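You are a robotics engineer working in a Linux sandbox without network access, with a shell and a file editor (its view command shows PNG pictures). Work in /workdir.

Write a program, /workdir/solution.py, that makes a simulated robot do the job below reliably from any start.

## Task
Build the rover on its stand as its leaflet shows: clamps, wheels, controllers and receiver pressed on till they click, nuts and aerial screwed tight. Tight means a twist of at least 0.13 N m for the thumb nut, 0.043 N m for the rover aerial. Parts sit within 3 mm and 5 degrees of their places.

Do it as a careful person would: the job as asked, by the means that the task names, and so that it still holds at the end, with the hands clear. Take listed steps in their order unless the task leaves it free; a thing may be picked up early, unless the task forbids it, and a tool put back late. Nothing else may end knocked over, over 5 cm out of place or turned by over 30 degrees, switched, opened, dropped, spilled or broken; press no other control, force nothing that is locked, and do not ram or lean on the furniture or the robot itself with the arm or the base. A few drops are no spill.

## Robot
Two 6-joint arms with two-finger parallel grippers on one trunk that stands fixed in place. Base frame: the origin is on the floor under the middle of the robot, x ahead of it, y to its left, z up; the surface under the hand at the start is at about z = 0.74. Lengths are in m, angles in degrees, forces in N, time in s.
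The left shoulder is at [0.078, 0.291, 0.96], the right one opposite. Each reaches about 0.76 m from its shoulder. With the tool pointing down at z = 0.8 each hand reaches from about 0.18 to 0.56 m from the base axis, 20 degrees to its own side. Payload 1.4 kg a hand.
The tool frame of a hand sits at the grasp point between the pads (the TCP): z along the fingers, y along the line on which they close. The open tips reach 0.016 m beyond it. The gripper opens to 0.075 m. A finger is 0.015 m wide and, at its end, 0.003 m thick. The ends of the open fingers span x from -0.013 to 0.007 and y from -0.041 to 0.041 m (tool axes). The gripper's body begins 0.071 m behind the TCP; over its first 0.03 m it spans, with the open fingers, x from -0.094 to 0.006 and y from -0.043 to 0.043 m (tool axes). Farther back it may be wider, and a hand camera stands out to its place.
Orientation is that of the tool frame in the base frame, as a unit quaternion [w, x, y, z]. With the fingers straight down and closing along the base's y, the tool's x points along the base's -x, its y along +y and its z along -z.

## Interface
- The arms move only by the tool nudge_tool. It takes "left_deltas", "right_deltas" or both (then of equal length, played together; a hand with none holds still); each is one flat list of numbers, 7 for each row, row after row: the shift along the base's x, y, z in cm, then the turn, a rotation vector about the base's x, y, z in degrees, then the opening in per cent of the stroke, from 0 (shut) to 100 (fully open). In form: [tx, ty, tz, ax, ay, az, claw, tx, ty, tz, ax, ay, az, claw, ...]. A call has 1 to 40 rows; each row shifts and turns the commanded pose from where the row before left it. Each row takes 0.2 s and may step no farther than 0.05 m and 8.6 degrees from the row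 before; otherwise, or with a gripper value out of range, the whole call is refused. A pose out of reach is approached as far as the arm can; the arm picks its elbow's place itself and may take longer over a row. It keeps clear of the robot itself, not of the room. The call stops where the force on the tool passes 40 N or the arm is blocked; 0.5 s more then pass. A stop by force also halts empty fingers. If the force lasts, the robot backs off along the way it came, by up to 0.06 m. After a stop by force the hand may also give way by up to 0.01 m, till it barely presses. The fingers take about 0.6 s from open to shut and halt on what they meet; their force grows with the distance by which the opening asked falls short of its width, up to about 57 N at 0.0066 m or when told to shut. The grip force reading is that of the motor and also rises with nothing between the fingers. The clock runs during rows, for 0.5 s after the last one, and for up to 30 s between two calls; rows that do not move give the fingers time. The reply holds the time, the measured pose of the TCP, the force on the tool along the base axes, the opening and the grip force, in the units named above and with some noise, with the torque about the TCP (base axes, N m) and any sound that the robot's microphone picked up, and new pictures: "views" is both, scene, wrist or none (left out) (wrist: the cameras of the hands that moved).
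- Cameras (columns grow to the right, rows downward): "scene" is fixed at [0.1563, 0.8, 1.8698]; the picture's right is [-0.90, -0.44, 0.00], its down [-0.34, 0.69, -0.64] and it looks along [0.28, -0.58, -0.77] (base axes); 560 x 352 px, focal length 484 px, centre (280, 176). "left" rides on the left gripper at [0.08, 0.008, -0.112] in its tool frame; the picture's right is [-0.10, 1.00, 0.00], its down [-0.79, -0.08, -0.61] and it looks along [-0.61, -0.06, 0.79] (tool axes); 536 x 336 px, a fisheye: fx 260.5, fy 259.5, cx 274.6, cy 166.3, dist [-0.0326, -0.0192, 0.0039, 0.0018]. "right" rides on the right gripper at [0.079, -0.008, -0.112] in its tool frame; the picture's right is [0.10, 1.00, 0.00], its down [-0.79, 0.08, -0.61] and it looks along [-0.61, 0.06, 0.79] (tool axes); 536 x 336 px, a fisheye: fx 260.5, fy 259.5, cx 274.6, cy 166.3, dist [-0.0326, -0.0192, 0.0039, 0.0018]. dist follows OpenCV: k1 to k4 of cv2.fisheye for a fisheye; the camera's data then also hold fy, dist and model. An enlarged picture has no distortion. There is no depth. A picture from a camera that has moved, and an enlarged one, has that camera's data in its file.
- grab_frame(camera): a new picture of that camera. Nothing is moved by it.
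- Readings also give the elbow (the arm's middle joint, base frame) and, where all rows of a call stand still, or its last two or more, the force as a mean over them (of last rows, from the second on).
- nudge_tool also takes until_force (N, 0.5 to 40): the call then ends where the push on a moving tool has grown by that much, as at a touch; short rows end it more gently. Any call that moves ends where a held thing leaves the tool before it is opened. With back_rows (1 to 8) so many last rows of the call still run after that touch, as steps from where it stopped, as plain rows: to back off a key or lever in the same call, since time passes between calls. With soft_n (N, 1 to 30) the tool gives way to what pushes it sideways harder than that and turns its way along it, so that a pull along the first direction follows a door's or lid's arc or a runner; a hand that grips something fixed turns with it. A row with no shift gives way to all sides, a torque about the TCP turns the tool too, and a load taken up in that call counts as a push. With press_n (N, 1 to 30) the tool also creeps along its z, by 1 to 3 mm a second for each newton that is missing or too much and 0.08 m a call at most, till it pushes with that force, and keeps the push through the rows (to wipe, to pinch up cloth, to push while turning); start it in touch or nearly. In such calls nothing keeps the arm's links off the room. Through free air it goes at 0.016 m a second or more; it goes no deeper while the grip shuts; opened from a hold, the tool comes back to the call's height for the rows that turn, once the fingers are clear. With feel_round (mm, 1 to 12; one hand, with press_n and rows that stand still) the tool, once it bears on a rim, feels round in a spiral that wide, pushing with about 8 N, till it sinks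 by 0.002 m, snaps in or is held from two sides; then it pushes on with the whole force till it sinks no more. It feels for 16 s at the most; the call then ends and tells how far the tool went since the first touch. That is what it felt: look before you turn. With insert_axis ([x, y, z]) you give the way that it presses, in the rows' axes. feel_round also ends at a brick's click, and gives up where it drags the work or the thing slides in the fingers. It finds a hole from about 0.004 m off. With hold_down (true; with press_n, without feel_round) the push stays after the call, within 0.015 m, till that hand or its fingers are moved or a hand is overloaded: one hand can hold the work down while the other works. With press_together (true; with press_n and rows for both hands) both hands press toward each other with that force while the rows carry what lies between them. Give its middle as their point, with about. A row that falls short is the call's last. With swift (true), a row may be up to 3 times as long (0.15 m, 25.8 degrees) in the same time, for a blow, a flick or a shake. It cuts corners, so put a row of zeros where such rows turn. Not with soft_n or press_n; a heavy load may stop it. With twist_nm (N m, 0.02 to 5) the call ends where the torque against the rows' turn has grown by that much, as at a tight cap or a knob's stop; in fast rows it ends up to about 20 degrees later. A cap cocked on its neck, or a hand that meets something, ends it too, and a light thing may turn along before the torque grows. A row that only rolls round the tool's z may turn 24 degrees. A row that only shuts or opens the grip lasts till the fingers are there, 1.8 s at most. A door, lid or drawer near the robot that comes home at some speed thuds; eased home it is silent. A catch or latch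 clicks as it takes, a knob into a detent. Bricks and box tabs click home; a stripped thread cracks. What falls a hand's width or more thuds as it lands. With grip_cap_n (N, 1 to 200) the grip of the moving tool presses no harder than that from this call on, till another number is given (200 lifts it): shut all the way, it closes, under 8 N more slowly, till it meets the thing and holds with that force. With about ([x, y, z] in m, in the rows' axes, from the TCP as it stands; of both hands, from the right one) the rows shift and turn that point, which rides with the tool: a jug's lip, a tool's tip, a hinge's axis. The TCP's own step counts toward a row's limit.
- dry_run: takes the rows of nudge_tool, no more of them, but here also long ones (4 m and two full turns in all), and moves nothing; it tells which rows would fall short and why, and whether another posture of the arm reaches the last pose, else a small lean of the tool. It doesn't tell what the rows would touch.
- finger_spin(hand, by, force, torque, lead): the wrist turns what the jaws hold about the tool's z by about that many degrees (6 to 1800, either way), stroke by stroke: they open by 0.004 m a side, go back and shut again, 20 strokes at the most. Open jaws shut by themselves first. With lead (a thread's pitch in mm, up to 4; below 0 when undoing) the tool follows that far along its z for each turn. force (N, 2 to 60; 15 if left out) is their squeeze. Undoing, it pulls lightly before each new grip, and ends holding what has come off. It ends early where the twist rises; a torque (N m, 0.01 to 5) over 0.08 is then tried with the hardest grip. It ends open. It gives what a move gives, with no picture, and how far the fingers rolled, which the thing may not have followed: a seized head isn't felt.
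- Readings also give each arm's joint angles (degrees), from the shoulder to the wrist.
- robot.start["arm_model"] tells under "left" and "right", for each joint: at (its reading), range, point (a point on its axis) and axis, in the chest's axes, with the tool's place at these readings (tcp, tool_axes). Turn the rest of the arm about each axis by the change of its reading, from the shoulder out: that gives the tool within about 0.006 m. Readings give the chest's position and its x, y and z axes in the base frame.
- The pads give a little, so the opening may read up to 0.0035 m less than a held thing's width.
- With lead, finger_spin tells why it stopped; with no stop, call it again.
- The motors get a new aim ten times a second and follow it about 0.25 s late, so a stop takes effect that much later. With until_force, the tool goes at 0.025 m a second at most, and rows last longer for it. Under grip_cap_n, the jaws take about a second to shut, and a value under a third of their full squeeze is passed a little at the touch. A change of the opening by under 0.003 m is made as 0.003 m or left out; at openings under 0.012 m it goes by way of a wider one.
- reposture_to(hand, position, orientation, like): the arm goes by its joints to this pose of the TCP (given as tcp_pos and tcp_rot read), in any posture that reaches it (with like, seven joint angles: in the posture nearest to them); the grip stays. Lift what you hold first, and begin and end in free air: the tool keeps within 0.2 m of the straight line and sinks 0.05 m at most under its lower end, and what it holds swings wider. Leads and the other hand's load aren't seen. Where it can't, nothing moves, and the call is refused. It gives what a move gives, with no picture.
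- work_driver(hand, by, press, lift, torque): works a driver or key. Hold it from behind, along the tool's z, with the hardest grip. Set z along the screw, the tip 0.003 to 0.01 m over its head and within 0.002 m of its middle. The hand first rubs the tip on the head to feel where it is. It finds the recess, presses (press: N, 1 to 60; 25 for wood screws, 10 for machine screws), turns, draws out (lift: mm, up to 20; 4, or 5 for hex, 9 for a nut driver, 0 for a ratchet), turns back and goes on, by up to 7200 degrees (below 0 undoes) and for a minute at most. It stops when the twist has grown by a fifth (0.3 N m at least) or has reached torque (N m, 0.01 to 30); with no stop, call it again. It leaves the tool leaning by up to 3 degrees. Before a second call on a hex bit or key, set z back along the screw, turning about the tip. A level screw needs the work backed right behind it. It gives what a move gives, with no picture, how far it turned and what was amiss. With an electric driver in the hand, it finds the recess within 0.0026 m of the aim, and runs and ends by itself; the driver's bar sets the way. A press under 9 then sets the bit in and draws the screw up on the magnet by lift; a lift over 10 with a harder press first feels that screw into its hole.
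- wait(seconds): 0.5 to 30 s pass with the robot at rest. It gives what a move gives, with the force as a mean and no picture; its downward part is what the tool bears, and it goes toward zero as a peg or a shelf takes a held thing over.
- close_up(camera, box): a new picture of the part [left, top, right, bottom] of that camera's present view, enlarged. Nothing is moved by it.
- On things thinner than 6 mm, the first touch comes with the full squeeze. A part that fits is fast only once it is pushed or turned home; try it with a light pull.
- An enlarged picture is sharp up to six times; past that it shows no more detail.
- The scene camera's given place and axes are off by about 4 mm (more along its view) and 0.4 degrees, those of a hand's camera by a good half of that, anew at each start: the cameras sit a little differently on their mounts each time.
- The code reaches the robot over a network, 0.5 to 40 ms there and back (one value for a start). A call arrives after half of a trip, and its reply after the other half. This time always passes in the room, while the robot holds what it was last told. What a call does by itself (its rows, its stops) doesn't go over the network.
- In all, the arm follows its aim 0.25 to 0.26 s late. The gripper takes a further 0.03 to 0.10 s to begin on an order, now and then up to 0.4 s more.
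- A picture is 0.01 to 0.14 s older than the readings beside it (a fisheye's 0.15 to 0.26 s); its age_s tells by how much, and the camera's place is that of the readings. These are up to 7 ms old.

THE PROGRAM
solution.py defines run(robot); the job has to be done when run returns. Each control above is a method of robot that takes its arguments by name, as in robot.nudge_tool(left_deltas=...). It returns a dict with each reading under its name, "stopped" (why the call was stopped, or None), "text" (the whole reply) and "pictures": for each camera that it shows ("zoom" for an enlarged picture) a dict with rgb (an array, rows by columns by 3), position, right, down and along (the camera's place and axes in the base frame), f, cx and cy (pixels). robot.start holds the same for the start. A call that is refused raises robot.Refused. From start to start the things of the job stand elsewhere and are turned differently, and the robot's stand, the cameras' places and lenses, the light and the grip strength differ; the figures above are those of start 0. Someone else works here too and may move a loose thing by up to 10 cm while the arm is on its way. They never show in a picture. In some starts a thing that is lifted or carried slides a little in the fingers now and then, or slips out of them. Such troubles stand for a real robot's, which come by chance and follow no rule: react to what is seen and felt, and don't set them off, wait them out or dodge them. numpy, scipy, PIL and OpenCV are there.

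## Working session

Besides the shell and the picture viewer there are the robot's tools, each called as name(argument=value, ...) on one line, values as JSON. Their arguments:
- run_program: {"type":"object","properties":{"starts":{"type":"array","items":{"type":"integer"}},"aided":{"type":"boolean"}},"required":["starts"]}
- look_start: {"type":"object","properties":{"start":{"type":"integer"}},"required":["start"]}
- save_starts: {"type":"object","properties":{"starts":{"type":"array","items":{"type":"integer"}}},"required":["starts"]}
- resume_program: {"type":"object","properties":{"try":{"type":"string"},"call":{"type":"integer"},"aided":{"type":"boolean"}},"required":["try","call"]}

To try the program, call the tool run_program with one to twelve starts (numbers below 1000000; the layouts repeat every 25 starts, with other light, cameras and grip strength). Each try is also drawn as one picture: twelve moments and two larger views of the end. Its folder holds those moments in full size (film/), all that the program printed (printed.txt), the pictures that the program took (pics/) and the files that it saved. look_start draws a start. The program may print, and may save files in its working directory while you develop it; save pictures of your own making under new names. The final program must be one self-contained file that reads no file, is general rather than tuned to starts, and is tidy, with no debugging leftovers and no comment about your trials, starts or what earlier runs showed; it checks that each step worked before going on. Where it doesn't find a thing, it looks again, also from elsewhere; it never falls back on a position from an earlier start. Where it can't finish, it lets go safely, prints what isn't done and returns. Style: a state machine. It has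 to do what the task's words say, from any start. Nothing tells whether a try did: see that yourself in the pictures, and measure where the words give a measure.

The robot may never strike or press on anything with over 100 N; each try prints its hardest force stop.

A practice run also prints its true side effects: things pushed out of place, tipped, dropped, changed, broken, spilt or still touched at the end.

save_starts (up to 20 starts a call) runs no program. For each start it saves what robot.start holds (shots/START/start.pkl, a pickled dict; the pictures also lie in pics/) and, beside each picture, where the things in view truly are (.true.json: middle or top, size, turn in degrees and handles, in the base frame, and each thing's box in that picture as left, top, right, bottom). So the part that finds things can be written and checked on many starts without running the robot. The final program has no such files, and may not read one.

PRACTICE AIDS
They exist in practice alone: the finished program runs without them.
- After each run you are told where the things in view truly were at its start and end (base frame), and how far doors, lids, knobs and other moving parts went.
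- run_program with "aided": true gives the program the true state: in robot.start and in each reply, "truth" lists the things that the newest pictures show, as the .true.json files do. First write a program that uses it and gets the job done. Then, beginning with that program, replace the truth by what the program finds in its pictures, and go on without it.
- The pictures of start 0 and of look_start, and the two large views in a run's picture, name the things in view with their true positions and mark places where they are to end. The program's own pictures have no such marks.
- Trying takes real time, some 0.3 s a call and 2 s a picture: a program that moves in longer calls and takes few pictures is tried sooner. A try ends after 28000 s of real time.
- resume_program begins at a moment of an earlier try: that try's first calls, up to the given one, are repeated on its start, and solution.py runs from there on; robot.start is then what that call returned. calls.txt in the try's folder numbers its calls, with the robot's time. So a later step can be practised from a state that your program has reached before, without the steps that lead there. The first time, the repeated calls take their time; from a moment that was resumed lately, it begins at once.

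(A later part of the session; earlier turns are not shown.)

View /tmp/a.png

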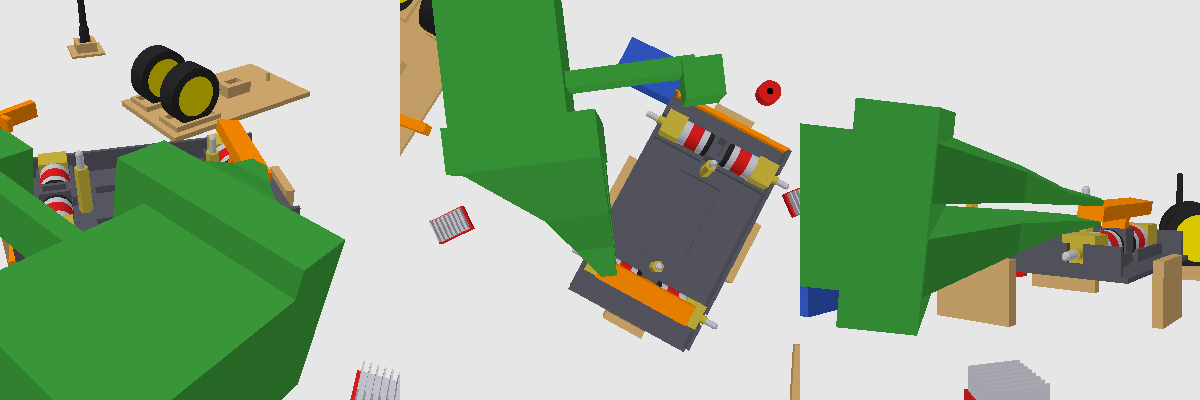

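```bash
cd /workdir; ls -la . src dev; wc -l src/*.py
```

```text
.:
total 40
drwxr-xr-x  8 agent agent 4096 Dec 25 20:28 .
drwxr-xr-x 22 root  root  4096 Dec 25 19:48 ..
drwxr-xr-x  4 agent agent 4096 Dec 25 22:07 dev
drwxr-xr-x  2 agent agent 4096 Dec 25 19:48 pics
drwxr-xr-x 29 agent agent 4096 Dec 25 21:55 runs
drwxr-xr-x 14 agent agent 4096 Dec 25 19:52 shots
-rw-r--r--  1 agent agent 1224 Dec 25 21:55 solution.py
drwxr-xr-x  3 agent agent 4096 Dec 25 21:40 src
drwxr-xr-x  3 agent agent 4096 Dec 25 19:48 start0

dev:
total 264
drwxr-xr-x 4 agent agent  4096 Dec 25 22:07 .
drwxr-xr-x 8 agent agent  4096 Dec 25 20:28 ..
drwxr-xr-x 2 agent agent  4096 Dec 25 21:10 __pycache__
-rw-r--r-- 1 agent agent 59769 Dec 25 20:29 cal1.pkl
-rw-r--r-- 1 agent agent  1028 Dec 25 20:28 cal1.py
-rw-r--r-- 1 agent agent  1740 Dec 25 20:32 cal2.py
-rw-r--r-- 1 agent agent  1302 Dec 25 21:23 cal3.py
-rw-r--r-- 1 agent agent   615 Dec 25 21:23 cal4.py
-rw-r--r-- 1 agent agent  1493 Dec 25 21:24 cal5.py
-rw-r--r-- 1 agent agent  1125 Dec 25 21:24 cal6.py
-rw-r--r-- 1 agent agent  1190 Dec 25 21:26 cal7.py
-rw-r--r-- 1 agent agent  3065 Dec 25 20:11 ch.pkl
-rw-r--r-- 1 agent agent   702 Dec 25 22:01 cov.py
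-rw-r--r-- 1 agent agent   426 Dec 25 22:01 cov2.py
-rw-r--r-- 1 agent agent  2092 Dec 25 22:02 cov3.py
-rw-r--r-- 1 agent agent   748 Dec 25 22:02 cov4.py
-rw-r--r-- 1 agent agent   777 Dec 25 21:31 d2.py
-rw-r--r-- 1 agent agent   841 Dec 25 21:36 d3.py
-rw-r--r-- 1 agent agent  2111 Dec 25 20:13 deck.pkl
-rw-r--r-- 1 agent agent  1144 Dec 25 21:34 det.py
-rw-r--r-- 1 agent agent  1508 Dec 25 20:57 dv.py
-rw-r--r-- 1 agent agent  3329 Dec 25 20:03 ex.py
-rw-r--r-- 1 agent agent   436 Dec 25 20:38 fr.py
-rw-r--r-- 1 agent agent  2638 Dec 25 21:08 harness.py
-rw-r--r-- 1 agent agent  2044 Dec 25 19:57 kin.py
-rw-r--r-- 1 agent agent   201 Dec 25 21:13 m.py
-rw-r--r-- 1 agent agent  1783 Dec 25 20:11 m_ch.py
-rw-r--r-- 1 agent agent  4710 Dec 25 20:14 meas.py
drwxr-xr-x 2 agent agent  4096 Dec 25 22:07 old
-rw-r--r-- 1 agent agent  1775 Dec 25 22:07 plan.py
-rw-r--r-- 1 agent agent    18 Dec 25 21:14 resume.txt
-rw-r--r-- 1 agent agent  1214 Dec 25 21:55 s_motor.py
-rw-r--r-- 1 agent agent  1109 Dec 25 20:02 sheet.py
-rw-r--r-- 1 agent agent   523 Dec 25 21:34 showdet.py
-rw-r--r-- 1 agent agent 39834 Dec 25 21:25 sights.pkl
-rw-r--r-- 1 agent agent   961 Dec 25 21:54 st.py
-rw-r--r-- 1 agent agent   412 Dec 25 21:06 stiff.py
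-rw-r--r-- 1 agent agent  7108 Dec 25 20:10 vis.py
-rw-r--r-- 1 agent agent   888 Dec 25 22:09 w3.py
-rw-r--r-- 1 agent agent   934 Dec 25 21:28 why.py
-rw-r--r-- 1 agent agent  1500 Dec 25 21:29 why2.py

src:
total 104
drwxr-xr-x 3 agent agent  4096 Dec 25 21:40 .
drwxr-xr-x 8 agent agent  4096 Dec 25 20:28 ..
drwxr-xr-x 2 agent agent  4096 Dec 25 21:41 __pycache__
-rw-r--r-- 1 agent agent  5216 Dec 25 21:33 a_geometry.py
-rw-r--r-- 1 agent agent  7053 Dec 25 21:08 b_models.py
-rw-r--r-- 1 agent agent 13971 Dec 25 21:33 c_vision.py
-rw-r--r-- 1 agent agent 10672 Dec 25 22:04 d_arms.py
-rw-r--r-- 1 agent agent  8687 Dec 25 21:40 e_world.py
-rw-r--r-- 1 agent agent  8775 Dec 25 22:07 f_plan.py
-rw-r--r-- 1 agent agent  9760 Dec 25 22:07 g_job.py
-rw-r--r-- 1 agent agent 11597 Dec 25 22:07 h_skills.py
  154 src/a_geometry.py
  126 src/b_models.py
  266 src/c_vision.py
  213 src/d_arms.py
  165 src/e_world.py
  174 src/f_plan.py
  188 src/g_job.py
  228 src/h_skills.py
 1514 total
```

```bash
cd /workdir; cat src/a_geometry.py src/b_models.py
```

```text
"""Builds the rover on its stand, step by step as its leaflet shows.

The arms read their own pose some degrees off, so everything is guided by sight: solid models of the parts
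are fitted to the edges in enlarged pictures, and each sight of the chassis improves the arms' calibration.
Poses are 4 x 4 matrices in metres; angles are in degrees; the models are written in millimetres.
"""
import functools
import itertools
from types import SimpleNamespace

import cv2
import numpy as np
from scipy.spatial import cKDTree
from scipy.spatial.transform import Rotation

MM = 0.001
UP = np.array([0.0, 0.0, 1.0])
TABLE = 0.74
STAND = 0.0325
SIDE = {'left': 1, 'right': -1}


# ---------------------------------------------------------------- poses

def rx(a):
    c, s = np.cos(np.radians(a)), np.sin(np.radians(a))
    return np.array([[1, 0, 0], [0, c, -s], [0, s, c]])


def ry(a):
    c, s = np.cos(np.radians(a)), np.sin(np.radians(a))
    return np.array([[c, 0, s], [0, 1, 0], [-s, 0, c]])


def rz(a):
    c, s = np.cos(np.radians(a)), np.sin(np.radians(a))
    return np.array([[c, -s, 0], [s, c, 0], [0, 0, 1]])


def pose(R=None, p=(0, 0, 0)):
    M = np.eye(4)
    M[:3, 3] = p
    if R is not None:
        M[:3, :3] = R
    return M


def shift(x=0.0, y=0.0, z=0.0):
    """A pure shift, given in millimetres."""
    return pose(None, np.array([x, y, z]) * MM)


def inv(M):
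    return pose(M[:3, :3].T, -M[:3, :3].T @ M[:3, 3])


def move(M, points):
    return points @ M[:3, :3].T + M[:3, 3]


def turn_vector(R):
    return np.degrees(Rotation.from_matrix(R).as_rotvec())


def turn_matrix(v):
    return cv2.Rodrigues(np.radians(np.asarray(v, float)))[0]


def small_pose(x):
    """The pose of six numbers: a turn in degrees and a shift in millimetres."""
    return pose(turn_matrix(x[:3]), np.asarray(x[3:]) * MM)


def six_numbers(M):
    return np.r_[turn_vector(M[:3, :3]), M[:3, 3] / MM]


def carry_over(M):
    """Takes the six numbers of a small motion from the frame M to the frame that M is given in."""
    R = M[:3, :3]
    return np.block([[R, np.zeros((3, 3))], [np.cross(M[:3, 3] / MM, R.T).T * np.pi / 180, R]])


def doubt(sigmas, frame=np.eye(4)):
    """The covariance of six independent errors that are given in the axes of frame."""
    A = carry_over(frame) * np.asarray(sigmas, float)
    return A @ A.T


def level(M):
    """The frame at M's origin with the base's axes, as seen from M."""
    return inv(M) @ pose(None, M[:3, 3])


def heading(v):
    return np.degrees(np.arctan2(v[1], v[0]))


def wrap(a):
    return (a + 180) % 360 - 180


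def tool_axes(yaw, lean, side=0.0):
    """Fingers down and camera behind, leaned outward about the closing line, then sideways, then turned."""
    return rz(yaw) @ ry(-lean) @ rx(side) @ np.diag([-1.0, 1.0, -1.0])


# ---------------------------------------------------------------- the arm's kinematics

UPPER, FORE, ELBOW_STEP, WRIST, HAND, CRANK = 0.264, 0.245, 0.06, 0.074, 0.1657, 0.044
LOW = np.array([-75.0, -88, 22, -88, 2, -118])
HIGH = np.array([75.0, 118, 150, 88, 178, 118])


def shoulder(hand):
    return np.array([0.06, 0.3 * SIDE[hand], 0.96])


def links(hand, q):
    """The frames after each joint, and last the TCP."""
    s = SIDE[hand]
    steps = [pose(rz(-s * q[0]), shoulder(hand)), pose(ry(q[1]), (0.02, 0, 0)), pose(ry(q[2]), (0, 0, UPPER)),
             pose(ry(q[3]), (-ELBOW_STEP, 0, FORE)), pose(rx(-s * (q[4] - 90)), (0, 0, WRIST)), pose(rz(-s * q[5])),
             pose(None, (CRANK, 0, HAND))]
    return list(itertools.accumulate(steps, np.matmul))


def forward(hand, q):
    return links(hand, q)[-1]


def inverse(hand, M):
    """The joint angles for a TCP pose, or for a stack of them. Out of reach, the elbow comes out straight."""
    s, x, z = SIDE[hand], M[..., :3, 0].T, M[..., :3, 2].T
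    w = (M[..., :3, 3] - shoulder(hand)).T - HAND * z - CRANK * x
    yaw = np.arctan2(w[1], w[0])
    (x_out, x_side), (z_out, z_side) = ((np.cos(yaw) * v[0] + np.sin(yaw) * v[1],
                                         np.cos(yaw) * v[1] - np.sin(yaw) * v[0]) for v in (x, z))
    pitch, swing = np.arctan2(z_out, z[2]) % (2 * np.pi), np.arcsin(np.clip(z_side, -1, 1))
    roll = np.arctan2(np.cos(swing) * x_side - np.sin(swing) * (np.sin(pitch) * x_out + np.cos(pitch) * x[2]),
                      np.cos(pitch) * x_out - np.sin(pitch) * x[2])
    out, up = np.hypot(w[0], w[1]) - 0.02 - WRIST * np.sin(pitch), w[2] - WRIST * np.cos(pitch)
    fore = np.hypot(FORE, ELBOW_STEP)
    bend = np.arccos(np.clip((out ** 2 + up ** 2 - UPPER ** 2 - fore ** 2) / (2 * UPPER * fore), -1, 1))
    lift = np.arctan2(out, up) - np.arctan2(fore * np.sin(bend), UPPER + fore * np.cos(bend))
    elbow = bend + np.arctan2(ELBOW_STEP, FORE)
    return np.degrees([-s * yaw, lift, elbow, pitch - lift - elbow, np.pi / 2 + s * swing, -s * roll]).T


def joint_motions(hand, q, frame):
    """For each joint (a column), the six numbers of the motion that one degree gives, in the axes of frame."""
    s, back = -SIDE[hand], inv(frame)
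    return np.array([sign * carry_over(back @ link)[:, axis]
                     for link, axis, sign in zip(links(hand, q), (2, 1, 1, 1, 0, 2), (s, 1, 1, 1, s, s))]).T
from a_geometry import *  #dev


# ---------------------------------------------------------------- solid models

class Solid:
    """A convex body between two matching polygons. An unseen one only hides and blocks."""

    def __init__(self, lower, upper, paint, seen=True):
        lower, upper = np.array(lower, float) * MM, np.array(upper, float) * MM
        n = len(lower)
        i = np.arange(n)
        j = (i + 1) % n
        self.corners = np.vstack([lower, upper])
        self.centre = self.corners.mean(0)
        self.radius = np.linalg.norm(self.corners - self.centre, axis=1).max()
        caps = [np.cross(p - p.mean(0), p[j] - p.mean(0)).sum(0) for p in (lower, upper)]
        normals = np.vstack([caps, np.cross(upper[j] - lower, upper - lower[j])])
        normals /= np.linalg.norm(normals, axis=1)[:, None]
        anchors = np.vstack([lower[0], upper[0], lower])
        self.normals = normals * np.sign(((anchors - self.centre) * normals).sum(1))[:, None]
        self.offsets = (anchors * self.normals).sum(1)
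        self.edges = np.vstack([np.c_[i, j, 0 * i, 2 + i], np.c_[n + i, n + j, 0 * i + 1, 2 + i],
                                np.c_[j, n + j, 2 + i, 2 + j]])
        self.sharp = (normals[self.edges[:, 2]] * normals[self.edges[:, 3]]).sum(1) ** 2 < 0.72
        self.paint, self.seen = paint, seen

    def moved(self, M):
        return Solid(*np.split(move(M, self.corners) / MM, 2), self.paint, self.seen)


def span(half, at=0.0):
    return at - half, at + half


def taper(lower, upper, zs, paint, seen=True):
    """A body between two upright rectangles, each given as (xs, ys)."""
    rings = [[(xs[0], ys[0], z), (xs[1], ys[0], z), (xs[1], ys[1], z), (xs[0], ys[1], z)]
             for (xs, ys), z in zip((lower, upper), zs)]
    return Solid(*rings, paint, seen)


def box(xs, ys, zs, paint, seen=True):
    return taper((xs, ys), (xs, ys), zs, paint, seen)


def rod(radii, zs, paint, x=0.0, sides=24, seen=True):
    a = np.arange(sides) * 2 * np.pi / sides
    rings = [np.c_[x + r * np.cos(a), r * np.sin(a), 0 * a + z] for r, z in zip(np.broadcast_to(radii, 2), zs)]
    return Solid(*rings, paint, seen)


def fence(x, inner, outer, zs, paint, y=0.0):
    return ([box(span(outer[0], x), (y + s * inner[1], y + s * outer[1]), zs, paint) for s in (-1, 1)]
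            + [box((x + s * inner[0], x + s * outer[0]), span(outer[1], y), zs, paint) for s in (-1, 1)])


AXLE, POST, POST_TOP, STUD_TOP, SOCKET_TOP = 62.1, 43.55, 33.2, 44.9, 20.35
DECK_FLOOR, MAST, MAST_FOOT, MAST_TOP = 3.0, 72.8, 8.2, 14.7


def chassis_model():
    solids = [box(span(91.8), span(52.07), (-2.6, 0), 'dark'), box((-92, -88.3), span(51.9), (0, 6.4), 'orange'),
              *fence(0, (35.5, 18), (37.7, 20.2), (0, 5.4), 'dark')]
    for s in (-1, 1):
        wall = (s * 49.3, s * 52.07)
        solids += [box(span(AXLE - 4.6), wall, (0, 15.6), 'dark'),
                   *fence(s * AXLE, (7.46, 3.1), (10.04, 6.04), (0, SOCKET_TOP), 'dark'),
                   rod(4.55, (0, POST_TOP), 'brass', s * POST, 6),
                   rod(2.5, (POST_TOP, STUD_TOP - 1.5), 'steel', s * POST),
                   rod((2.5, 1.5), (STUD_TOP - 1.5, STUD_TOP), 'steel', s * POST),
                   box(span(25.9), (s * 52.7, s * 59.9), (-32.5, 4.7), 'wood'),
                   box((s * 92.2, s * 98.4), span(16.9), (-32.5, 4.7), 'wood')]
        for e in (-1, 1):
            solids += [box((e * (AXLE + 4.6), e * 88), wall, (0, 15.6), 'dark'),
                       box(span(4.6, e * AXLE), wall, (0, 5), 'dark')]
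            solids += [box((e * AXLE + k * 10.43, e * AXLE + k * 13), (s * 6.5, s * 49.3), (0, 7), 'dark')
                       for k in (-1, 1)]
    return solids


MODELS = {
    'chassis': chassis_model(),
    'motor': [rod((9, 10), (-28.5, -27.5), 'black'), rod(10, (-27.5, -24.7), 'black'), rod(10, (-24.7, -19.6), 'steel'),
              rod(10, (-19.6, -9.7), 'red'), rod(10, (-9.7, -3.6), 'steel'),
              box(span(9.85), span(9.85), (-3.6, 12.6), 'brass'), rod(3.5, (12.6, 18), 'brass'),
              rod(2.5, (18, 27), 'steel'), rod((2.5, 1.5), (27, 28.5), 'steel')],
    'clamp': [box(span(37.9), span(7.85), (0, 8.4), 'orange'), box(span(3), span(7.2), (-11, 0), 'orange'),
              taper((span(1.9), span(6)), (span(3), span(7.2)), (-12, -11), 'orange')],
    'wheel': [rod(27.2, span(10), 'black', sides=48), rod(19.4, span(10.05), 'yellow', sides=36)],
    'battery': [box(span(34.9), span(17.4), (0, 18.7), 'blue')],
    'deck': [box(span(88), span(26.05), (0, DECK_FLOOR), 'blue'),
             *[box(span(88), (s * 23.8, s * 26.05), (DECK_FLOOR, 9.45), 'blue') for s in (-1, 1)],
             *fence(15.7, (10.9, 15.9), (13.1, 18.05), (DECK_FLOOR, 7.4), 'blue'),
             *fence(-15.3, (10.9, 15.9), (13.1, 18.05), (DECK_FLOOR, 7.4), 'blue'),
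             *fence(-71.4, (10.9, 17.4), (13.1, 19.55), (DECK_FLOOR, 7.4), 'blue'),
             *[rod(3, (0.01, DECK_FLOOR + 0.01), 'hole', s * POST) for s in (-1, 1)],
             rod(6.5, (DECK_FLOOR, MAST_FOOT), 'brass', MAST, 6), rod(2.5, (MAST_FOOT, MAST_TOP - 1.5), 'steel', MAST),
             rod((2.5, 1.5), (MAST_TOP - 1.5, MAST_TOP), 'steel', MAST)],
    'nut': [rod(9.8, (0.5, 12.5), 'red'), rod(2.85, (1, 12.52), 'hole')],
    'controller': [box(span(15.45), span(10.7), (0, 7.1), 'red'), box(span(13.45), span(9.8), (7.1, 8.7), 'steel'),
                   *[box(span(0.47, 3.71 * k), span(9.8), (8.7, 16.4), 'steel') for k in np.arange(-3.5, 4)]],
    'receiver': [box(span(17), span(10.75), (0, 12.3), 'dark'), box((-15, 6), span(8.9), (12.3, 12.32), 'white')],
    'aerial': [rod(6.1, (0, 25), 'black'), rod((6.1, 4.3), (25, 30), 'black'), rod((4.3, 3.5), (30, 81), 'black'),
               rod((3.5, 2), (81, 83), 'black')],
    'holder': [box(span(20), span(20), (0, 2.7), 'wood'), *fence(0, (7.8, 7.8), (12.2, 12.2), (2.7, 13.9), 'wood')],
    'rack': [box((-33, 139), span(48), (0, 5), 'wood'), *fence(73, (8.3, 4.4), (15, 11), (5, 16.7), 'wood'),
             rod(2.2, (5, 14), 'wood', 122, 8),
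             *[s for y in (-26, 26) for s in fence(0, (22, 11.5), (25.5, 15), (5, 10), 'wood', y)]],
}
CONTENTS = {'rack': [('wheel', pose(rx(-90), (0, y * MM, 32.3 * MM))) for y in (-26, 26)],
            'holder': [('aerial', shift(z=2.7))]}

FINGER = [((-5.6, 6), (0, 2.8), 16), ((-22, 6), (0, 6.4), -5.5), ((-40.5, 6), (0.85, 15.8), -30),
          ((-94, 6), (3, 27), -70)]
PALM = [box((-100, 6.5), span(45), (-102, -70), 'finger', False),
        box((-100, -14), span(30), (-200, -102), 'finger', False),
        box((-14, 80), span(14), (-136, -124), 'finger', False),
        box(span(14, 84), span(22), (-132, -104), 'finger', False)]


@functools.lru_cache(64)
def fingers(width, paint='finger'):
    """The two fingers in the tool's frame, at an opening given in metres."""
    sides = [[((xs, [s * (y + width / MM / 2) for y in ys]), z) for xs, ys, z in FINGER] for s in (-1, 1)]
    return [taper(a[0], b[0], (a[1], b[1]), paint, b[1] > -40) for rings in sides for a, b in zip(rings, rings[1:])]
```

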